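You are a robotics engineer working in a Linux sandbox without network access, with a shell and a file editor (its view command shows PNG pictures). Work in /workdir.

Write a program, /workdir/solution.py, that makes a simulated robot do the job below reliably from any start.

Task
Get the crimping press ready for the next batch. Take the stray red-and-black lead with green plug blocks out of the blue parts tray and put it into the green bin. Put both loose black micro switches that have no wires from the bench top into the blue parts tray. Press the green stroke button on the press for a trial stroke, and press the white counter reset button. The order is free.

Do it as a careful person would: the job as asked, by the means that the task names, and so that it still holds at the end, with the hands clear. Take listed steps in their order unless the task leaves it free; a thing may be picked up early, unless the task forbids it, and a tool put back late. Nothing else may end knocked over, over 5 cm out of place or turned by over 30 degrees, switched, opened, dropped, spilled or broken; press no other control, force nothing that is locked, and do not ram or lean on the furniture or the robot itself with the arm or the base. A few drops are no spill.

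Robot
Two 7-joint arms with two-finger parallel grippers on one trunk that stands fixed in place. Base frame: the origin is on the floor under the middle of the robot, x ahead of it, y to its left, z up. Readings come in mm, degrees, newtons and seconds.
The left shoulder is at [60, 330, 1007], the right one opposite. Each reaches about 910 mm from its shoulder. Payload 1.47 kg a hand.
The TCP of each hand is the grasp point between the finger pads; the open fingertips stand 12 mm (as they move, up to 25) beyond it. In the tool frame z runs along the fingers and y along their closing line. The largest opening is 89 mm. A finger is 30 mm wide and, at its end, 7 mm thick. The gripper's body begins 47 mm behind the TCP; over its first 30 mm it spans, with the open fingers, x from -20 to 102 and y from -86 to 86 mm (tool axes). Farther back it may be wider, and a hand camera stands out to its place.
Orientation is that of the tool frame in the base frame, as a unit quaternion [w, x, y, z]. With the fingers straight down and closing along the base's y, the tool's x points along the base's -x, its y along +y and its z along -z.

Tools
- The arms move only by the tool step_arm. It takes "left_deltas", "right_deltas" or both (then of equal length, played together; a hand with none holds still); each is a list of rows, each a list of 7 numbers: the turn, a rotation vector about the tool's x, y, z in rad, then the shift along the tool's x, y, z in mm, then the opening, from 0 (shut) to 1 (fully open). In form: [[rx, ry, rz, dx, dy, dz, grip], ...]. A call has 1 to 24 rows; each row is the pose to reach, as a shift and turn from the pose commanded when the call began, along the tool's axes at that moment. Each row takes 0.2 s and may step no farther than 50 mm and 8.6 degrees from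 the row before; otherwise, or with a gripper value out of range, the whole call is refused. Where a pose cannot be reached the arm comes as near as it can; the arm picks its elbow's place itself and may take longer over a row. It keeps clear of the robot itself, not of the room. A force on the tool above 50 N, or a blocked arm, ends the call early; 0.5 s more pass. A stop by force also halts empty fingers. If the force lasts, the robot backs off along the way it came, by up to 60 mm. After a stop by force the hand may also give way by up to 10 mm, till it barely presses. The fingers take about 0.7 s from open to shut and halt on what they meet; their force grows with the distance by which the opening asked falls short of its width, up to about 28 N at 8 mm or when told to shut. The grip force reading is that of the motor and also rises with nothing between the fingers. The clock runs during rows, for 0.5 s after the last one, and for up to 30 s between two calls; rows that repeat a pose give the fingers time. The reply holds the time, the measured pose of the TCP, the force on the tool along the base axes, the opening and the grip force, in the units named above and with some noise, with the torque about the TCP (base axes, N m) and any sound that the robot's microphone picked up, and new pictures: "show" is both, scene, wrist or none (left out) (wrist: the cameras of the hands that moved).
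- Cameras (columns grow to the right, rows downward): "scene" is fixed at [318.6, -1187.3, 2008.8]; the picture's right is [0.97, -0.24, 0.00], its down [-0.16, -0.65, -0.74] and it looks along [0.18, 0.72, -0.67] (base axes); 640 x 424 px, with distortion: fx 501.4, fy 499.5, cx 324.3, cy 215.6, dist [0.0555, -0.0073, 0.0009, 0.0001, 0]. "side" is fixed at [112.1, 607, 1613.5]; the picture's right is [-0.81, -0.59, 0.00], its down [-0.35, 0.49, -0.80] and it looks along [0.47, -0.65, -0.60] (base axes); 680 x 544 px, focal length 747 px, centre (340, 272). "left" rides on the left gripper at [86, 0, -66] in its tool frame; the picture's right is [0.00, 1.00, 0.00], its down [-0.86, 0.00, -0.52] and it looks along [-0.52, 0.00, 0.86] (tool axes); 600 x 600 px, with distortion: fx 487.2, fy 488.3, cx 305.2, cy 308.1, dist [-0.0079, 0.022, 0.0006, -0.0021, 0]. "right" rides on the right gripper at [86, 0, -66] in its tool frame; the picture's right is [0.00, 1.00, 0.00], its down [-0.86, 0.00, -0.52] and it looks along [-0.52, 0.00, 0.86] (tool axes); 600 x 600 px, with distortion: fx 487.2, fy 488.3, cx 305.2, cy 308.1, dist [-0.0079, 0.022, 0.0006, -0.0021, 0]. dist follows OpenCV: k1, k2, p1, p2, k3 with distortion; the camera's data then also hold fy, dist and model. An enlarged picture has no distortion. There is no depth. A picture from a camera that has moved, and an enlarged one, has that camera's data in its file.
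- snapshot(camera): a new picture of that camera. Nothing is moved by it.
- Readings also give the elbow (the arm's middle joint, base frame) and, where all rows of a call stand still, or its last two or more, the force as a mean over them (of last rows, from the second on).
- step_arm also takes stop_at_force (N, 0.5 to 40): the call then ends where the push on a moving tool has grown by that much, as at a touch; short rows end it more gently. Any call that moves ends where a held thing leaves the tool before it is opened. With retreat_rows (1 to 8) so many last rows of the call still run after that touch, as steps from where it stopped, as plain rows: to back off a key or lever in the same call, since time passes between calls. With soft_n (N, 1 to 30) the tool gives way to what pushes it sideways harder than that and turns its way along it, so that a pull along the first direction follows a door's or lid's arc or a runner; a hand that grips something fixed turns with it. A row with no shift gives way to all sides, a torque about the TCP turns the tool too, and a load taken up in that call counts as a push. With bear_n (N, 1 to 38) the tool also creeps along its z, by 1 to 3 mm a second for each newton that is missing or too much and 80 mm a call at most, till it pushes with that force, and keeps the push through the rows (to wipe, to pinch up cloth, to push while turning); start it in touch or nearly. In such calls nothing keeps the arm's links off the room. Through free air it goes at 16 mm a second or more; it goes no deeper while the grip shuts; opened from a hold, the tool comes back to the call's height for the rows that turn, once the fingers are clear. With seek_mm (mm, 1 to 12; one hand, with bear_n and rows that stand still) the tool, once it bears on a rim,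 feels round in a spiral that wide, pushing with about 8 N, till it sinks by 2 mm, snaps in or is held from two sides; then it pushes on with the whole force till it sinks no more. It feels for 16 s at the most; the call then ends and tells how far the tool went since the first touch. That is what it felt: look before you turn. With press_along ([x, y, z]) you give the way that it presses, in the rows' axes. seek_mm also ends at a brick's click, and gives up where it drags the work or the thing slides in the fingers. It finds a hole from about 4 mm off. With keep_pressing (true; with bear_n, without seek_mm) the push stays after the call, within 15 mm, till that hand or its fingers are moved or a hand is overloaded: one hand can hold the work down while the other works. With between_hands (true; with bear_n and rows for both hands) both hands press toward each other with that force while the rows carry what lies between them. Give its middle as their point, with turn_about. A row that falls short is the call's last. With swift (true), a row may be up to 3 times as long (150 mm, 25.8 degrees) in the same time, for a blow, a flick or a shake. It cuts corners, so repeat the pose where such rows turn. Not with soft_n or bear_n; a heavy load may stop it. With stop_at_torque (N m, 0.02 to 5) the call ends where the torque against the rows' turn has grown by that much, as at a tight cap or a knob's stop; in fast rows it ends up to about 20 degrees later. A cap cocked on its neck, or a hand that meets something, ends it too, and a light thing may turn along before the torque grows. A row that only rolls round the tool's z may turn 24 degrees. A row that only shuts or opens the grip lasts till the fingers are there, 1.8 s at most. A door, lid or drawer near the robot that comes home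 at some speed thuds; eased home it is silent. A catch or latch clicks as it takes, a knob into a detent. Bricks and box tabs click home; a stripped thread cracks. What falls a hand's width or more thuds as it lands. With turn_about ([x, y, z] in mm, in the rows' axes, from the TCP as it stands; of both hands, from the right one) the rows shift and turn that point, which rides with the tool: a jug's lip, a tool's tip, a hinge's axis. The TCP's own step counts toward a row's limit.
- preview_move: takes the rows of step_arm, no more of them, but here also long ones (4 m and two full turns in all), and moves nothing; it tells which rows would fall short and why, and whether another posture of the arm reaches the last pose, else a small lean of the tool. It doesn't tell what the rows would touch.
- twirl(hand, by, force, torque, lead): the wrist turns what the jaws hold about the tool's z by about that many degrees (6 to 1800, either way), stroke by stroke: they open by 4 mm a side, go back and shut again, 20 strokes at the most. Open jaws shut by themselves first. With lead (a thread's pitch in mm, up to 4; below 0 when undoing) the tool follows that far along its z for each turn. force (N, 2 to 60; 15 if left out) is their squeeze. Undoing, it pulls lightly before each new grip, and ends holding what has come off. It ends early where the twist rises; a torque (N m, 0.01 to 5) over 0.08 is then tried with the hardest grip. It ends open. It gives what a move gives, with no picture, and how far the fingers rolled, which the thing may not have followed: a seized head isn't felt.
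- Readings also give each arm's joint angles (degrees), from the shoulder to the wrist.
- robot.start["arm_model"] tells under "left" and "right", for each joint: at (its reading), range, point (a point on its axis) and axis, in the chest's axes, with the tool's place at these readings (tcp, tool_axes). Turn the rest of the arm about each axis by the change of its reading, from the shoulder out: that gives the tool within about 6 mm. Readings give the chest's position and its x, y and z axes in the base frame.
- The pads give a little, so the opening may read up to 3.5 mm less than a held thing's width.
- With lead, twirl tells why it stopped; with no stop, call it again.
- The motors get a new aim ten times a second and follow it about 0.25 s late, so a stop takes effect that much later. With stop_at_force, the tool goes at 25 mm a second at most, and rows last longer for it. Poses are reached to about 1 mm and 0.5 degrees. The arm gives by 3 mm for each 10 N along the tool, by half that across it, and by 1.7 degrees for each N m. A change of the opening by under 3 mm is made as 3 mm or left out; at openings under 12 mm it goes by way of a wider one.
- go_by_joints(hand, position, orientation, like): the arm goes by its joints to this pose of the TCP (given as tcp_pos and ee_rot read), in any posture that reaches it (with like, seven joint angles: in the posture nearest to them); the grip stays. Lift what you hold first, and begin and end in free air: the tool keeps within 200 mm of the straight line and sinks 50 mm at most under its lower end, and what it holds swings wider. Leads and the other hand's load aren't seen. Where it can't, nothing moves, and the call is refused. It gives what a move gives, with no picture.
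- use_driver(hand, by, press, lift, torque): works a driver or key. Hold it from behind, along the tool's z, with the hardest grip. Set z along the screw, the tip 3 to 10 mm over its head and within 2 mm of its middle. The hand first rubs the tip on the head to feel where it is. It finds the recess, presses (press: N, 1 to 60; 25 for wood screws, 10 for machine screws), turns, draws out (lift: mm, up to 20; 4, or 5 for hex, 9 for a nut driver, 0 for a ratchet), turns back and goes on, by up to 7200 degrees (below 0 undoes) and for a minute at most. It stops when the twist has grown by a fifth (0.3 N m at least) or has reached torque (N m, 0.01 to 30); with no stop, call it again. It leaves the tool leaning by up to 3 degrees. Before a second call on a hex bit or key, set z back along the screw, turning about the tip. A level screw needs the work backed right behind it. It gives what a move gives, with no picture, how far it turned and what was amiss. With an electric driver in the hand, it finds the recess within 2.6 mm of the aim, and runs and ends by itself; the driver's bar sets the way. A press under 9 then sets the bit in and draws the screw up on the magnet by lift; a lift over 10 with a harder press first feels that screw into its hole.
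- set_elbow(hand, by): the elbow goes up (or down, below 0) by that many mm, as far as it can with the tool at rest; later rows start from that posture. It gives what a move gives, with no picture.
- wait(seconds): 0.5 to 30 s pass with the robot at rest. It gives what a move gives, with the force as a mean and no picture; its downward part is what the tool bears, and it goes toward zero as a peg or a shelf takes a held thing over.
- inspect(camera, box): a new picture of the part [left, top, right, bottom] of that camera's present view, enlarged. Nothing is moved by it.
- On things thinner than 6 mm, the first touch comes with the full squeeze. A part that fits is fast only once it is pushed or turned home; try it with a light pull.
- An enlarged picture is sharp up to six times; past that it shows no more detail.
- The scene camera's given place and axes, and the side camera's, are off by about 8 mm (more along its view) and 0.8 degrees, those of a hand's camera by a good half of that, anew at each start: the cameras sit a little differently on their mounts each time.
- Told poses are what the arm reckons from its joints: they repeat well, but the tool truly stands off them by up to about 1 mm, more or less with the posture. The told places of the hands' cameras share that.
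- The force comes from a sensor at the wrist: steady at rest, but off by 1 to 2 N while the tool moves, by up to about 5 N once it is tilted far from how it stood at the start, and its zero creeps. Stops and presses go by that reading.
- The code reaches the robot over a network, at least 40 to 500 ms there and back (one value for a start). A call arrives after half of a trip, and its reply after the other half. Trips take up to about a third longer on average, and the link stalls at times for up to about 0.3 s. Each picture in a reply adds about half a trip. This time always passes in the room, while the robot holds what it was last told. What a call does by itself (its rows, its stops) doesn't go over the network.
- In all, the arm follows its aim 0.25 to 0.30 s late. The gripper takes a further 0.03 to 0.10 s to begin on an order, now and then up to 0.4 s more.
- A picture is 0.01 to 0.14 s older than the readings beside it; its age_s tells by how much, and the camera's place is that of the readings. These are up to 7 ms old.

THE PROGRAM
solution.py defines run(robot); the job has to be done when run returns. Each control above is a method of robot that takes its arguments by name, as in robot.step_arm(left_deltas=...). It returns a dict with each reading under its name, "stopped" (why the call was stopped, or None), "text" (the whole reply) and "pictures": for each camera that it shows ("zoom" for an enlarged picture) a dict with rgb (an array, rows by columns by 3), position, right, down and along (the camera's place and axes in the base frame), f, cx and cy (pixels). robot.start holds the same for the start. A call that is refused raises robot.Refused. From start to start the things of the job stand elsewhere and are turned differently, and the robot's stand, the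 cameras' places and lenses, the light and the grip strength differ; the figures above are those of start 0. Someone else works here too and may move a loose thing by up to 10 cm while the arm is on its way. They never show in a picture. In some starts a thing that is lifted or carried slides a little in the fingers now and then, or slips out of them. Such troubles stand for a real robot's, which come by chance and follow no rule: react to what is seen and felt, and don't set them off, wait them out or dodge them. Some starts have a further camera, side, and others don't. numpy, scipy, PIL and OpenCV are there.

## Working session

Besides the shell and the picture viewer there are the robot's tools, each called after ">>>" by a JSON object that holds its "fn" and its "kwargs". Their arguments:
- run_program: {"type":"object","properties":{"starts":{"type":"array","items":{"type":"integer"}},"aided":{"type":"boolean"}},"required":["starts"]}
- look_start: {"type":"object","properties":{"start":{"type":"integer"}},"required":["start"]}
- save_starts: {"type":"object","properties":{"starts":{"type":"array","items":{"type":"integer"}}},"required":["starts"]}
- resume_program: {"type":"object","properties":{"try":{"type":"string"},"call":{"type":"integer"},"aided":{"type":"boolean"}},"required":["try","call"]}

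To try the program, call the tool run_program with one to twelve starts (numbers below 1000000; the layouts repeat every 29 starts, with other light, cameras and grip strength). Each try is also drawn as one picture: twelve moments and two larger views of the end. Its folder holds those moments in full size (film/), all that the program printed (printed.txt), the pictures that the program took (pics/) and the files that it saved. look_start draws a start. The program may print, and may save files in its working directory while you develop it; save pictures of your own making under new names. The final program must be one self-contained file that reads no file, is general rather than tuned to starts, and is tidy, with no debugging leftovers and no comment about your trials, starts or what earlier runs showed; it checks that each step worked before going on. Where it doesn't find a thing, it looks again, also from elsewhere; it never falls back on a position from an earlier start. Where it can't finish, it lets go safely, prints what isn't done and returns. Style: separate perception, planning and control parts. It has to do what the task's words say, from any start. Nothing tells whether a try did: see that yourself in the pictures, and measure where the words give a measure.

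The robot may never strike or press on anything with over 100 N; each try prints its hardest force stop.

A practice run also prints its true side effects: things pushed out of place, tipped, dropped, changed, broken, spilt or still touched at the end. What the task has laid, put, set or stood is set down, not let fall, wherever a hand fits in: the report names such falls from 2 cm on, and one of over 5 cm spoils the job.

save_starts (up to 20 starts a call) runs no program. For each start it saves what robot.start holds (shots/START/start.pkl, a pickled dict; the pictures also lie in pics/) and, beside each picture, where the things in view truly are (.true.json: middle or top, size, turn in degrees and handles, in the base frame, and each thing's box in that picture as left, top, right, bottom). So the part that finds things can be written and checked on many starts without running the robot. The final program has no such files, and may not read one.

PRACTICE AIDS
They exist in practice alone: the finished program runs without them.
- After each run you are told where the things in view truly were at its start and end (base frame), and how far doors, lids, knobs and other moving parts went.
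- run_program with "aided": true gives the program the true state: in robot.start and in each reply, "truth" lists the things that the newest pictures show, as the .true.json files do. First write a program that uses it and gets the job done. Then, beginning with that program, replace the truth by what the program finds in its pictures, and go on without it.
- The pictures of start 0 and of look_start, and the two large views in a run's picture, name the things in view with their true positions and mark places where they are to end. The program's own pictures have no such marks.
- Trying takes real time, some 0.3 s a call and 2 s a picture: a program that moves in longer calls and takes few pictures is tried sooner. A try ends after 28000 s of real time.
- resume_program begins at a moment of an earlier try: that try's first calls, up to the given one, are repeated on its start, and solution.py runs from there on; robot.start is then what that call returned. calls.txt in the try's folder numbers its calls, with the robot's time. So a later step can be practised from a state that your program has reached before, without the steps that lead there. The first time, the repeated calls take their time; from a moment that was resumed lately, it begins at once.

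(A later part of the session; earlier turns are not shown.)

```bash
cd /workdir && for s in 8 11 20; do echo == $s; grep -n -B14 -m1 '^## switch' runs/007_start$s/log.txt | cut -c1-200; done; echo == 27; grep -n -B6 -A6 'stopped' runs/007_start27/log.txt | cut -c1-260
```

```text
== 8
118-> busy_spots 2.2s [[412.6 -58.8 753.5]; [390.6  56.2 753.5]; [ 420.6 -102.8  753.5]; [ 465.6 -107.8  753.5]; [477.6 119.2 753.5]; [509.6  18.2 753.5]]23
119-  r t150 n3 [ 451.  -519.2 1034.1] y90 l16 m0.2 [  58  -21  -80  108   -6   82 -109] F [ 0.2  0.  -1. ] w88.7 e [  52 -439 1284]  
120-  r t154 n12 [ 375.9  -10.9 1007. ] y128 l9 m1.6 [ 70  -7 -27 117   6  68 -88] F [ 0.7 -0.3  0. ] w88.7 e [  87 -327 1303]  
121-  look 21
122-  zoom 22 [412.6 -58.8 753.5]
123-> switches_near 0.9s [[416.2 -61.6 756.7] y-76 up[0. 0. 1.] s0.55 w0.86]1
124-  zoom 23 [390.6  56.2 753.5]
125-> switches_near 0.9s [[389.4  58.6 756.8] y-126 up[ 0.  0. -1.] s0.48 w0.04]1
126-> switches_near 0.7s [[389.4  58.6 756.8] y-126 up[ 0.  0. -1.] s0.48 w0.04]1
127-> plan_switch_grasp 0.6s [389.4  58.6 778. ] y54 lean[0. 0.] o32.3 w20.3
128-  r t159 n3 [ 375.5  -11.1 1006.6] y128 l9 m0.6 [ 70  -7 -27 118   6  68 -88] F [ 0.1 -0.3 -0.6] w31.9 e [  87 -327 1303]  
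129-  r t162 n12 [390.4  58.3 837.8] y54 l0 m1.1 [ 76  19 -27 118  12  46 -13] F [0.2 0.2 0.2] w31.9 e [ 118 -200 1268]  
130-  look 24
131-> confirmed 0.0s None
132:## switch: it has moved
== 11
150-  r t198 n2 [ 716.9 -159.1  876.2] y82 l0 m0.7 [ 21  49 -11  61   9  71 -71] F [ 0.1 -0.1 -0.2] w26.3 e [ 301 -249 1161]  
151-  r t200 n3 [ 717.  -159.1  876.2] y82 l0 m0.1 [ 21  49 -11  61   9  71 -71] F [ 0.2 -0.2 -0.4] w88.8 e [ 301 -249 1161]  
152-  r t202 n7 [ 573.7 -224.8  987.2] y115 l15 m0.5 [  16    0   -7  117   10   49 -112] F [-0.1 -0.5  0. ] w88.8 e [ 114 -321 1300]  
153-  look 25
154-  zoom 26 [ 667.4 -274.   746.8]
155-> switches_near 1.0s [[ 666.6 -277.6  750. ] y-92 up[0. 0. 1.] s0.71 w0.04]1
156-> switches_near 0.7s [[ 666.6 -277.6  750. ] y-92 up[0. 0. 1.] s0.71 w0.04]1
157-> plan_switch_grasp 0.5s [ 666.4 -282.6  771.4] y88 lean[0. 0.] o32.3 w20.3
158-  r t207 n3 [ 573.9 -224.6  986.8] y115 l15 m0.5 [  16    0   -7  117   10   49 -112] F [-0.3 -0.9 -0.1] w32.6 e [ 114 -321 1300]  
159-  r t208 n1 [ 573.9 -224.6  986.8] y115 l15 m0.0 [  16    0   -7  117   10   49 -112] F [-0.4 -0.8 -0.3] w32.6 e [ 114 -321 1300]  
160-  r t210 n7 [ 666.3 -282.6  988. ] y88 l0 m1.2 [ 13  28 -12  77   6  76 -86] F [ 0.1  0.  -0.3] w32.6 e [ 239 -299 1243]  
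161-  r t212 n4 [ 666.6 -282.5  830.4] y88 l0 m1.0 [ 14  35 -12  92   8  54 -89] F [-0.1 -0.2 -0.4] w32.6 e [ 268 -289 1216]  
162-  look 27
163-> confirmed 0.0s None
164:## switch: it has moved
== 20
154-> switches_near 0.7s [[429.9 -64.9 756.5] y86 up[ 0.  0. -1.] s0.67 w0.01]1
155-> plan_switch_grasp 0.5s [429.9 -64.9 777.7] y86 lean[0. 0.] o32.3 w20.3
156-  r t205 n3 [ 395.8  -24.  1008.7] y125 l9 m0.6 [ 61  -5 -22 116   8  68 -88] F [ 0.3  0.2 -0.2] w32.4 e [  88 -321 1303]  
157-  r t208 n7 [430.2 -65.5 837.3] y86 l0 m0.8 [ 63  10 -28 130   7  42 -56] F [ 0.5 -0.1  0. ] w32.4 e [ 125 -257 1288]  
158-  look 27
159-> confirmed 0.0s [429.9 -64.1 756.5] y86 up[ 0.  0. -1.] s0.59 w1.00
160-  r t209 n3 [429.7 -63.2 795.9] y86 l0 m1.0 [ 61  15 -25 131  11  36 -58] F [0.2 0.  0. ] w32.4 e [ 139 -234 1277]  
161-  r t210 n1 [429.8 -64.4 796. ] y86 l0 m0.4 [ 61  15 -25 131  11  36 -58] F [0.2 0.  0.1] w32.4 e [ 139 -234 1278]  
162-  r t214 n23 [430.  -63.6 774.7] y86 l0 m6.0 [ 60  18 -23 131  13  32 -60] F [0.3 0.1 0.3] w32.4 e [ 147 -222 1270]  STOP
163-  r t216 n3 [430.  -63.6 775.5] y86 l0 m0.1 [ 60  18 -23 131  13  33 -60] F [ 0.  -0.3 -0.2] w32.4 e [ 147 -222 1270]  
164-  r t217 n3 [430.  -63.6 775.5] y86 l0 m0.0 [ 60  18 -23 131  13  33 -60] F [ 0.1 -0.2 -0.1] w20.5 e [ 147 -222 1270]  
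165-  r t219 n7 [430.1 -63.8 789.2] y86 l0 m0.4 [ 60  16 -24 131  12  34 -58] F [ 0.1  0.3 -0.1] w20.5 e [ 142 -230 1275]  
166-  r t221 n4 [429.2 -64.2 838.2] y86 l0 m0.8 [ 61   9 -26 130   6  42 -55] F [ 0.1  0.2 -0.3] w20.5 e [ 125 -260 1289]  
167-> plan_into_tray 0.0s [690.4 -18.5 843. ] y86 lean[0. 0.]
168:## switch: there is no free way
== 27
290-  r t478 n7 [444.4 -83.  832.5] y54 l0 m0.6 [ 138  -42 -100  126  -50   58   14] F [ 0.6 -0.4  0.3] w26.8 e [ 245 -426 1220]  
291-  look 67
292-> confirmed 0.0s [443.9 -83.1 750.5] y54 up[0. 0. 1.] s0.61 w1.00
293-  r t480 n3 [443.7 -83.1 789.8] y54 l0 m0.5 [ 143  -44 -107  127  -56   53   17] F [ 0.5 -0.1  0.1] w26.8 e [ 262 -419 1207]  
294-  r t484 n23 [444.  -83.2 776.7] y54 l0 m13.6 [ 145  -45 -110  127  -58   52   18] F [ 0.3 -0.7  1.3] w26.8 e [ 268 -416 1202]  STOP
295-  r t486 n3 [444.  -83.1 777.7] y54 l0 m0.2 [ 145  -45 -109  127  -58   52   18] F [ 0.5 -0.3  0. ] w26.8 e [ 267 -417 1202]  
296:  r t487 n3 [444.1 -83.1 777.9] y54 l0 m0.6 [ 145  -45 -109  127  -58   52   18] F [ 0.6 -0.1  0.1] w20.4 e [ 267 -417 1202]  stopped in row 1 (right hand): the force on the tool passed its limit at 50 N (the readings are from after the stop); the commande
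297-  r t490 n8 [443.5 -83.4 792.2] y54 l0 m0.7 [ 143  -44 -107  127  -56   53   17] F [ 0.7 -0.2  0. ] w20.4 e [ 261 -419 1208]  
298-  r t491 n3 [444.2 -83.1 831.8] y54 l0 m0.5 [ 138  -41 -100  126  -51   58   15] F [ 0.6 -0.2 -0.3] w20.4 e [ 244 -424 1221]  
299-> plan_into_tray 0.0s [690.7 -16.6 837.2] y54 lean[0. 0.]
300-## switch: there is no free way
301-  r t497 n24 [444.7 -83.  777.6] y54 l0 m15.7 [ 145  -45 -110  127  -58   52   18] F [ 0.5 -0.4  0.6] w20.4 e [ 268 -416 1202]  STOP
302-  r t499 n3 [444.8 -83.  777.6] y54 l0 m0.3 [ 145  -45 -110  127  -58   52   18] F [ 0.6 -0.2  0.1] w20.4 e [ 268 -416 1202]  
--
341-  r t567 n3 [442.9 -87.2 777.8] y54 l0 m0.1 [ 141  -53 -104  127  -65   58   21] F [ 0.7 -0.3  0. ] w20.4 e [ 278 -444 1174]  
342-  r t570 n8 [442.4 -87.7 791.5] y54 l0 m0.8 [ 139  -52 -102  127  -63   60   20] F [ 0.6 -0.2 -0.1] w20.4 e [ 273 -446 1180]  
343-  r t571 n3 [442.6 -87.4 832.3] y54 l0 m0.5 [136 -49 -96 126 -58  63  18] F [ 0.7 -0.2 -0.2] w20.4 e [ 258 -450 1194]  
344-> plan_into_tray 0.0s [698.4 -52.3 837.2] y54 lean[0. 0.]
345-  r t575 n5 [ 290.3 -182.1  915.9] y54 l0 m1.7 [ 94 -63 -52 154 -46  80  20] F [ 0.6 -0.3 -0.3] w20.4 e [ 121 -574 1167]  
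346-  r t578 n6 [ 534.1 -125.   916.8] y54 l0 m1.4 [136 -50 -93 107 -51  77   4] F [ 0.6 -0.3 -0.1] w20.4 e [ 258 -448 1195]  
347:  r t580 n5 [648.9 -74.7 889.3] y54 l0 m55.9 [ 164  -60 -109   72  -56   83   -4] F [ 0.6 -0.1  0. ] w0.0 e [ 327 -353 1136] thud stopped in row 4 (right hand): the held thing left the tool; the commanded pose is now the measured one
348-## switch: it slipped out of the fingers
349-  r t581 n3 [649.  -74.7 889.1] y54 l0 m0.2 [ 164  -60 -109   72  -56   83   -4] F [ 0.8 -0.3 -0.1] w6.0 e [ 327 -353 1136]  
350-  r t583 n2 [649.6 -75.6 913.4] y54 l0 m1.3 [ 165  -59 -108   70  -55   86   -6] F [ 0.4 -0.3 -0.2] w6.0 e [ 324 -348 1143]  
351-  r t585 n3 [649.1 -74.7 962.6] y54 l0 m1.1 [ 168  -57 -107   64  -53   92   -7] F [ 0.7 -0.5 -0.4] w6.0 e [ 318 -335 1155]  
352-  r t587 n3 [649.2 -75.  962.1] y54 l0 m0.6 [ 168  -57 -107   64  -53   92   -7] F [ 0.8 -0.2 -0.1] w88.8 e [ 318 -335 1155]  
353-  r t590 n10 [ 489.  -168.1 1117. ] y115 l6 m0.8 [126 -51 -66  92 -42 104 -60] F [ 0.7 -0.2 -0.1] w88.8 e [ 225 -473 1209]  
```

```bash
cd /workdir && ls && ls src dev && wc -l src/*.py
```

```text
dev
pics
runs
shots
solution.py
src
start0
view
dev:
base.py
build.sh
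harness.py
kin.py
lib.py
mont.py
show.py
summ.py
t_busy.py
t_cal.py
t_fe.py
t_fe2.py
t_meas.py
t_off.py
t_reach.py
t_sw.py
t_wire.py
truth.py
x1.py
x2.py
x3.py

src:
10_geometry.py
20_models.py
30_camera.py
40_press.py
45_containers.py
50_switches.py
55_lead.py
70_planning.py
75_grasps.py
80_control.py
85_pressjob.py
90_benchjob.py
99_run.py
   95 src/10_geometry.py
  106 src/20_models.py
  188 src/30_camera.py
  130 src/40_press.py
  113 src/45_containers.py
  173 src/50_switches.py
   56 src/55_lead.py
  133 src/70_planning.py
  111 src/75_grasps.py
   90 src/80_control.py
   93 src/85_pressjob.py
  253 src/90_benchjob.py
   24 src/99_run.py
 1565 total
```

```bash
cd /workdir && cat src/0*.py src/10_geometry.py src/20_models.py src/30_camera.py
```

```text
"""Get the crimping press ready for the next batch.

The left hand runs a trial stroke and resets the counter. The right hand moves the
stray lead from the blue tray to the green bin, and the two loose micro switches
from the bench to the tray. Everything is found with the hand cameras.

Lengths are in mm, angles in radians and forces in N, all in the base frame.
"""
from contextlib import suppress
from dataclasses import dataclass, field, replace
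from functools import lru_cache
from itertools import combinations, product

import cv2
import numpy as np
from scipy import ndimage, optimize
from scipy.spatial.transform import Rotation


# ======================================================================================
# Geometry
# ======================================================================================

UP = np.array([0.0, 0.0, 1.0])
rad = np.radians


def unit(v):
    return v / np.linalg.norm(v, axis=-1, keepdims=True)


def wrap(angle):
    return (angle + np.pi) % (2 * np.pi) - np.pi


def heading(yaw):
    return np.array([np.cos(yaw), np.sin(yaw), 0.0])


def yaw_of(v):
    return np.arctan2(v[1], v[0])


def at_height(point, z):
    return np.array([point[0], point[1], z], float)


def turned(vector):
    return Rotation.from_rotvec(vector).as_matrix()


def turned_about_z(yaw):
    c, s = np.cos(yaw), np.sin(yaw)
    return np.array([[c, -s, 0.0], [s, c, 0.0], [0.0, 0.0, 1.0]])


@dataclass
class Placement:
    """Where an upright thing stands: the origin of its model and its turn about z."""
    origin: np.ndarray
    yaw: float

    def to_base(self, points):
        return np.asarray(points, float) @ turned_about_z(self.yaw).T + self.origin

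    def to_local(self, points):
        return (np.asarray(points, float) - self.origin) @ turned_about_z(self.yaw)


@dataclass
class Pose:
    """A tool pose. With the fingers down, the camera is on the side `yaw`; then the
    fingers swing toward the level vector `lean`, by its length."""
    position: np.ndarray
    yaw: float
    lean: np.ndarray = field(default_factory=lambda: np.zeros(3))

    @property
    def axes(self):
        return turned(np.cross(self.lean, UP)) @ turned_about_z(self.yaw) @ np.diag([1.0, -1.0, -1.0])

    @staticmethod
    def from_axes(position, axes):
        level = at_height(axes[:, 2], 0.0)
        sine = np.linalg.norm(level)
        lean = level / max(sine, 1e-9) * np.arctan2(sine, -axes[2, 2])
        return Pose(np.asarray(position, float), yaw_of(turned(np.cross(UP, lean)) @ axes[:, 0]), lean)

    def shifted(self, shift):
        return replace(self, position=self.position + shift)

    def backed(self, distance):
        return self.shifted(-distance * self.axes[:, 2])


# ======================================================================================
# Models of the hand and of the things in the cell
# ======================================================================================

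FULL_OPENING = 89.0
CAMERA_ON_TOOL = np.array([86.0, 0.0, -66.0])
CAMERA_SQUINT = rad(31.0)            # between the camera's axis and the fingers
FINGER_HALF_WIDTH, FINGER_THICKNESS = 16.5, 7.0
WRIST_BEHIND_TOOL, WRIST_OFFSET, WRIST_REACH = 247.0, 76.0, 641.0
ROLL_LIMIT = rad(155)
GIVE = 0.3                           # of the arm along the tool, in mm for each newton


def tip_length(opening):
    """How far the fingertips stand beyond the TCP; the fingers swing on 55 mm links."""
    return np.sqrt(55.0 ** 2 - (opening / 2 - 9.0) ** 2) - 30.0


def finger_boxes(opening):
    """Pads, finger backs, links and knuckles, as pairs of corners in the tool frame."""
    tip, gap = tip_length(opening), opening / 2
    one_side = [((-FINGER_HALF_WIDTH, gap, tip - 42), (FINGER_HALF_WIDTH, gap + FINGER_THICKNESS, tip)),
                ((-10, gap, tip - 42), (10, gap + 13, tip - 10)),
                ((-14, gap * 0.7, -50), (14, gap + 22, tip - 38)),
                ((-7, 30, -55 - 0.6 * gap), (7, 53 + 0.8 * gap, tip - 56))]
    return [np.array(box, float) * [1, side, 1] for box in one_side for side in (1, -1)]


HAND_BODY = [np.array(box, float) for box in (
    ((-27, -53, -85), (29, 53, -47)), ((-39, -53, -157), (38, 53, -85)),
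    ((-58, -22, -122), (-33, 22, -84)), ((-45, -56, -290), (45, 45, -157)),
    ((38, -6, -128), (80, 6, -95)), ((74, -14, -100), (100, 14, -68)), ((90, -14, -100), (111, 14, -78)))]


def corners(box):
    return np.array(list(product(*np.transpose(box))))


def rounded_outline(half_x, half_y, radius, z):
    return [(sx * (half_x - radius + radius * np.cos(a)), sy * (half_y - radius + radius * np.sin(a)), z)
            for sx, sy in product((1, -1), repeat=2) for a in rad([0, 30, 60, 90])]


@dataclass(frozen=True)
class Container:
    """An open box with its long side along x and its origin on the bench under its middle."""
    rim: tuple
    foot: tuple
    inside: tuple
    corner: float
    height: float
    floor: float

    @property
    def outline(self):
        return np.array(rounded_outline(*self.rim, self.corner, self.height)
                        + rounded_outline(*self.foot, self.corner, 0.0))

    @property
    def solid(self):
        return [np.array([(-self.rim[0] - 2, -self.rim[1] - 2, 0), (self.rim[0] + 2, self.rim[1] + 2, self.height)])]

    @property
    def walls(self):
        (x, y), (inner_x, inner_y) = self.rim, self.inside
        pair = (((inner_x, -y, 0), (x + 2, y, self.height)), ((-x, inner_y, 0), (x, y + 2, self.height)))
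        return [np.array(box, float) * [side, side, 1] for box in pair for side in (1, -1)]

    def holds(self, placement, points, margin=0.0):
        return np.all(np.abs(placement.to_local(points)[..., :2]) < np.array(self.rim) - margin, axis=-1)


BIN = Container(rim=(115.5, 73.0), foot=(111.0, 69.0), inside=(106.0, 68.0), corner=5.0, height=125.0, floor=4.0)
TRAY = Container(rim=(182.0, 131.0), foot=(163.0, 112.0), inside=(165.0, 114.0), corner=15.0, height=80.0, floor=65.0)

# The press has its origin in the stroke button, x into the machine and y to the left.
PRESS_HEIGHT = 378.0                 # of the buttons over the press's foot
BUTTON_HEIGHT = 5.0                  # of a button's face over its middle
RESET_PROUD = 2.7                    # how far the reset button's disc stands before that middle
STROKE_DIAMETER, RESET_DIAMETER, KNOB_DISTANCE = 22.0, 13.0, 101.0
COUNTER_WINDOW = ((-14.0, 30.0), (22.0, 41.0))
PRESS_BOXES = [np.array(box, float) for box in (
    ((-35, -70, -378), (420, 160, 95)),          # frame, head and flywheel
    ((-75, -100, -378), (0, 450, -290)),         # foot and feed
    ((-55, -20, -378), (0, 200, -90)),           # applicator
    ((-40, -215, -378), (-5, 0, -290)),          # spent carrier strip
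    ((-105, 200, -378), (0, 480, 300)),          # strip guide
    ((-70, -190, 80), (-10, 395, 665)))]         # terminal reel

WORK_AREA = np.array([(-245.0, -740.0), (190.0, -110.0)])    # the bench beside the press

FERRITE_LENGTH, FERRITE_RADIUS = 29.0, 7.0

# A micro switch has its origin in the body, x toward the lever and y along the body.
SWITCH_BODY, SWITCH_RADIUS = np.array([11.5, 20.3, 6.5]), 20.0
SWITCH_HOLES, HOLE_RADIUS = ((-1.85, 4.8), (-1.85, -4.8)), 1.15
SLEEVE_TIPS = np.array([(-14.7, 7.4, 0.0), (-14.7, -0.7, 0.0)])
SWITCH_PARTS = (                     # middle, size, turn about z, brightness
    ((0.0, 0.0, 0.0), SWITCH_BODY, 0.0, 130),
    ((-10.2, 7.4, 0.0), (9.0, 3.0, 3.8), 0.0, 60),
    ((-10.2, -0.7, 0.0), (9.0, 3.0, 3.8), 0.0, 60),
    ((-7.8, -8.0, 0.0), (4.1, 0.9, 3.5), 0.0, 255),
    ((9.05, 0.15, 0.0), (0.8, 18.9, 4.0), rad(-17.3), 255))
SWITCH_RESTS = [turned([angle, 0.0, 0.0]) for angle in rad([0, 180, 90, -90])]


# ======================================================================================
# Perception: cameras
# ======================================================================================

class View:
    """A picture and its camera. `mount` is the camera's error on the hand: a shift and a
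    rotation vector in the camera's own axes."""

    def __init__(self, picture, mount=np.zeros(6)):
        self.picture = picture
        self.rgb = np.ascontiguousarray(picture["rgb"])
        told = np.column_stack([picture["right"], picture["down"], picture["along"]])
        self.origin = np.asarray(picture["position"], float) + told @ mount[:3]
        self.axes = told @ turned(mount[3:])
        self.focal = np.array([picture["f"], picture.get("fy", picture["f"])], float)
        self.centre = np.array([picture["cx"], picture["cy"]], float)
        self.distortion = np.asarray(picture.get("dist", np.zeros(5)), float)
        self.size = np.array(self.rgb.shape[1::-1])
        self.hidden = np.zeros(self.rgb.shape[:2], bool)

    def remounted(self, mount):
        view = View(self.picture, mount)
        view.hidden = self.hidden
        return view

    def _distorted(self, flat):
        k1, k2, p1, p2, k3 = self.distortion
        x, y = flat[..., 0], flat[..., 1]
        r2 = np.minimum(x * x + y * y, 2.0)
        gain = 1 + r2 * (k1 + r2 * (k2 + r2 * k3))
        return np.stack([x * gain + 2 * p1 * x * y + p2 * (r2 + 2 * x * x),
                         y * gain + 2 * p2 * x * y + p1 * (r2 + 2 * y * y)], -1)

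    def project(self, points):
        local = (np.asarray(points, float) - self.origin) @ self.axes
        flat = local[..., :2] / np.maximum(local[..., 2:], 1.0)
        return self._distorted(flat) * self.focal + self.centre - 0.5

    def rays(self, pixels):
        seen = (np.asarray(pixels, float) + 0.5 - self.centre) / self.focal
        flat = seen
        for _ in range(4):
            flat = flat + seen - self._distorted(flat)
        return unit(np.concatenate([flat, np.ones_like(flat[..., :1])], -1) @ self.axes.T)

    def on_level(self, pixels, z):
        rays = self.rays(pixels)
        return self.origin + rays * (z - self.origin[2]) / rays[..., 2:]

    def shows(self, points, margin=0):
        pixels = self.project(points)
        return np.all((pixels >= margin) & (pixels < self.size - margin), axis=-1)

    def sample(self, image, points):
        """The values of an image of this view at a two-dimensional array of points."""
        pixels = self.project(points).astype(np.float32)
        return cv2.remap(image, pixels[..., 0], pixels[..., 1], cv2.INTER_LINEAR, borderMode=cv2.BORDER_REPLICATE)

    def sees(self, points):
        """1 where points are in the picture and not behind the fingers, else 0."""
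        return self.shows(points, 3) * self.sample((~self.hidden).astype(np.float32), points)

    def smoothly_sampled(self, points, pitch):
        """The picture at points `pitch` apart, smoothed as far as they are coarser than it."""
        pixels_per_step = self.focal[0] * pitch / np.linalg.norm(points.mean((0, 1)) - self.origin)
        return self.sample(cv2.GaussianBlur(self.rgb.astype(np.float32), (0, 0), 0.4 * pixels_per_step), points)

    def laid_out(self, plan):
        return self.smoothly_sampled(plan.points, plan.pitch)


class Plan:
    """A square, level grid on which pictures are laid out as seen from above."""

    def __init__(self, centre, half_width, pitch):
        self.centre, self.pitch = np.asarray(centre, float), pitch
        self.middle = int(round(half_width / pitch))
        cells = np.arange(2 * self.middle + 1)
        self.points = self.to_base(np.stack(np.meshgrid(cells, cells), -1))

    def to_base(self, cells):
        level = (np.asarray(cells, float) - self.middle) * self.pitch
        return self.centre + np.concatenate([level, np.zeros_like(level[..., :1])], -1)

    def to_cells(self, points):
        return (np.asarray(points, float) - self.centre)[..., :2] / self.pitch + self.middle

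    def disc(self, diameter):
        size = int(round(diameter / self.pitch)) | 1
        return cv2.getStructuringElement(cv2.MORPH_ELLIPSE, (size, size))


def filled_hull(shape, pixels):
    mask = np.zeros(shape, np.uint8)
    return cv2.fillConvexPoly(mask, cv2.convexHull(np.round(np.clip(pixels, -9000, 9000)).astype(np.int32)), 1)


def meeting_points(origins_a, rays_a, origins_b, rays_b):
    """Where pairs of rays come closest, and by how much they miss each other."""
    normal = np.cross(rays_a, rays_b)
    square = np.maximum(np.sum(normal * normal, -1, keepdims=True), 1e-9)
    between = origins_b - origins_a
    along_a = np.sum(np.cross(between, rays_b) * normal, -1, keepdims=True) / square
    along_b = np.sum(np.cross(between, rays_a) * normal, -1, keepdims=True) / square
    middle = (origins_a + along_a * rays_a + origins_b + along_b * rays_b) / 2
    return middle, np.sum(between * normal, -1) / np.sqrt(square[..., 0])


def triangulate(views, points):
    """The point nearest to the rays from each view through its own point, and the worst miss."""
    rays = [unit(point - view.origin) for view, point in zip(views, points)]
    across = [np.eye(3) - np.outer(ray, ray) for ray in rays]
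    best = np.linalg.lstsq(sum(across), sum(a @ v.origin for a, v in zip(across, views)), rcond=None)[0]
    return best, max(np.linalg.norm(a @ (best - v.origin)) for a, v in zip(across, views))


def details(view, axes):
    """Rays to the details of a picture, and their descriptors. The picture is first turned to
    look along common axes, so that details compare well between views."""
    focal, half = 520.0, 440
    middle = view.axes[:, 2] @ axes

    def rays(pixels):
        flat = (pixels - half) / focal + middle[:2] / middle[2]
        return np.concatenate([flat, np.ones_like(flat[..., :1])], -1) @ axes.T

    cells = np.arange(2 * half)
    points = view.origin + 500 * rays(np.stack(np.meshgrid(cells, cells), -1))
    grey = view.sample(cv2.cvtColor(view.rgb, cv2.COLOR_RGB2GRAY), points)
    grey = (255 * np.sqrt(grey / 255)).astype(np.uint8)
    sift = cv2.SIFT_create(nfeatures=3000, contrastThreshold=0.008)
    found = {p.pt: p for p in sift.detect(grey, view.shows(points, 12).astype(np.uint8))}.values()
    for point in found:
        point.angle = 0
    found, descriptors = sift.compute(grey, list(found))
    return unit(rays(np.reshape([p.pt for p in found], (-1, 2)) - 0.25)), descriptors


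def matched_rays(views, axes):
    """For each pair of views, the two views and their rays to the same details."""
    seen = [(view, *details(view, axes)) for view in views]
    for (view_a, rays_a, marks_a), (view_b, rays_b, marks_b) in combinations(seen, 2):
        if min(len(rays_a), len(rays_b)) < 10:
            continue
        pairs = [(best.queryIdx, best.trainIdx)
                 for best, second in cv2.BFMatcher().knnMatch(marks_a, marks_b, k=2)
                 if best.distance < 0.7 * second.distance]
        if len(pairs) >= 8:
            first, second = np.transpose(pairs)
            yield (view_a, rays_a[first]), (view_b, rays_b[second])


def calibrate(pictures, facing):
    """The mount error of a hand camera that makes the rays to matched details meet, and the
    places of those details. The pictures all look roughly along `facing`."""
    right = unit(np.cross([0.0, 1.0, 0.0], facing))
    axes = np.column_stack([right, np.cross(facing, right), facing])
    matches = list(matched_rays([View(picture) for picture in pictures], axes))
    if not matches:
        return np.zeros(6), np.zeros((0, 3))
    sides = [(np.array([view.origin for view, rays in side for _ in rays]),
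              np.array([view.axes for view, rays in side for _ in rays]),
              np.vstack([rays @ view.axes for view, rays in side])) for side in zip(*matches)]
    counts = np.array([len(rays) for (_, rays), _ in matches])
    weight = np.repeat(np.minimum(1.0, np.sqrt(30 / counts)), counts)

    def rays(mount):
        for origins, cameras, local in sides:
            yield origins + cameras @ mount[:3]
            yield np.einsum("nij,nj->ni", cameras, local @ turned(mount[3:]).T)

    spread = np.array([3.0, 3.0, 3.0, 0.005, 0.005, 0.005])
    mount = np.zeros(6)
    for gate in (20.0, 4.0, 1.5):
        origins_a, rays_a, origins_b, rays_b = rays(mount)
        points, miss = meeting_points(origins_a, rays_a, origins_b, rays_b)
        depth = np.sum((points - origins_a) * rays_a, -1)
        keep = (np.abs(miss) < gate) & (depth > 150) & (depth < 800)
        keep &= np.linalg.norm(np.cross(rays_a, rays_b), axis=1) > 0.12

        def residuals(scaled):
            miss = meeting_points(*rays(scaled * spread))[1][keep]
            return np.concatenate([2 * weight[keep] * miss / np.sqrt(1 + np.abs(miss) / (gate / 4)), scaled])

        mount = optimize.least_squares(residuals, mount / spread).x * spread
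    return mount, meeting_points(*rays(mount))[0][keep]

cat: 'src/0*.py': No such file or directory
```

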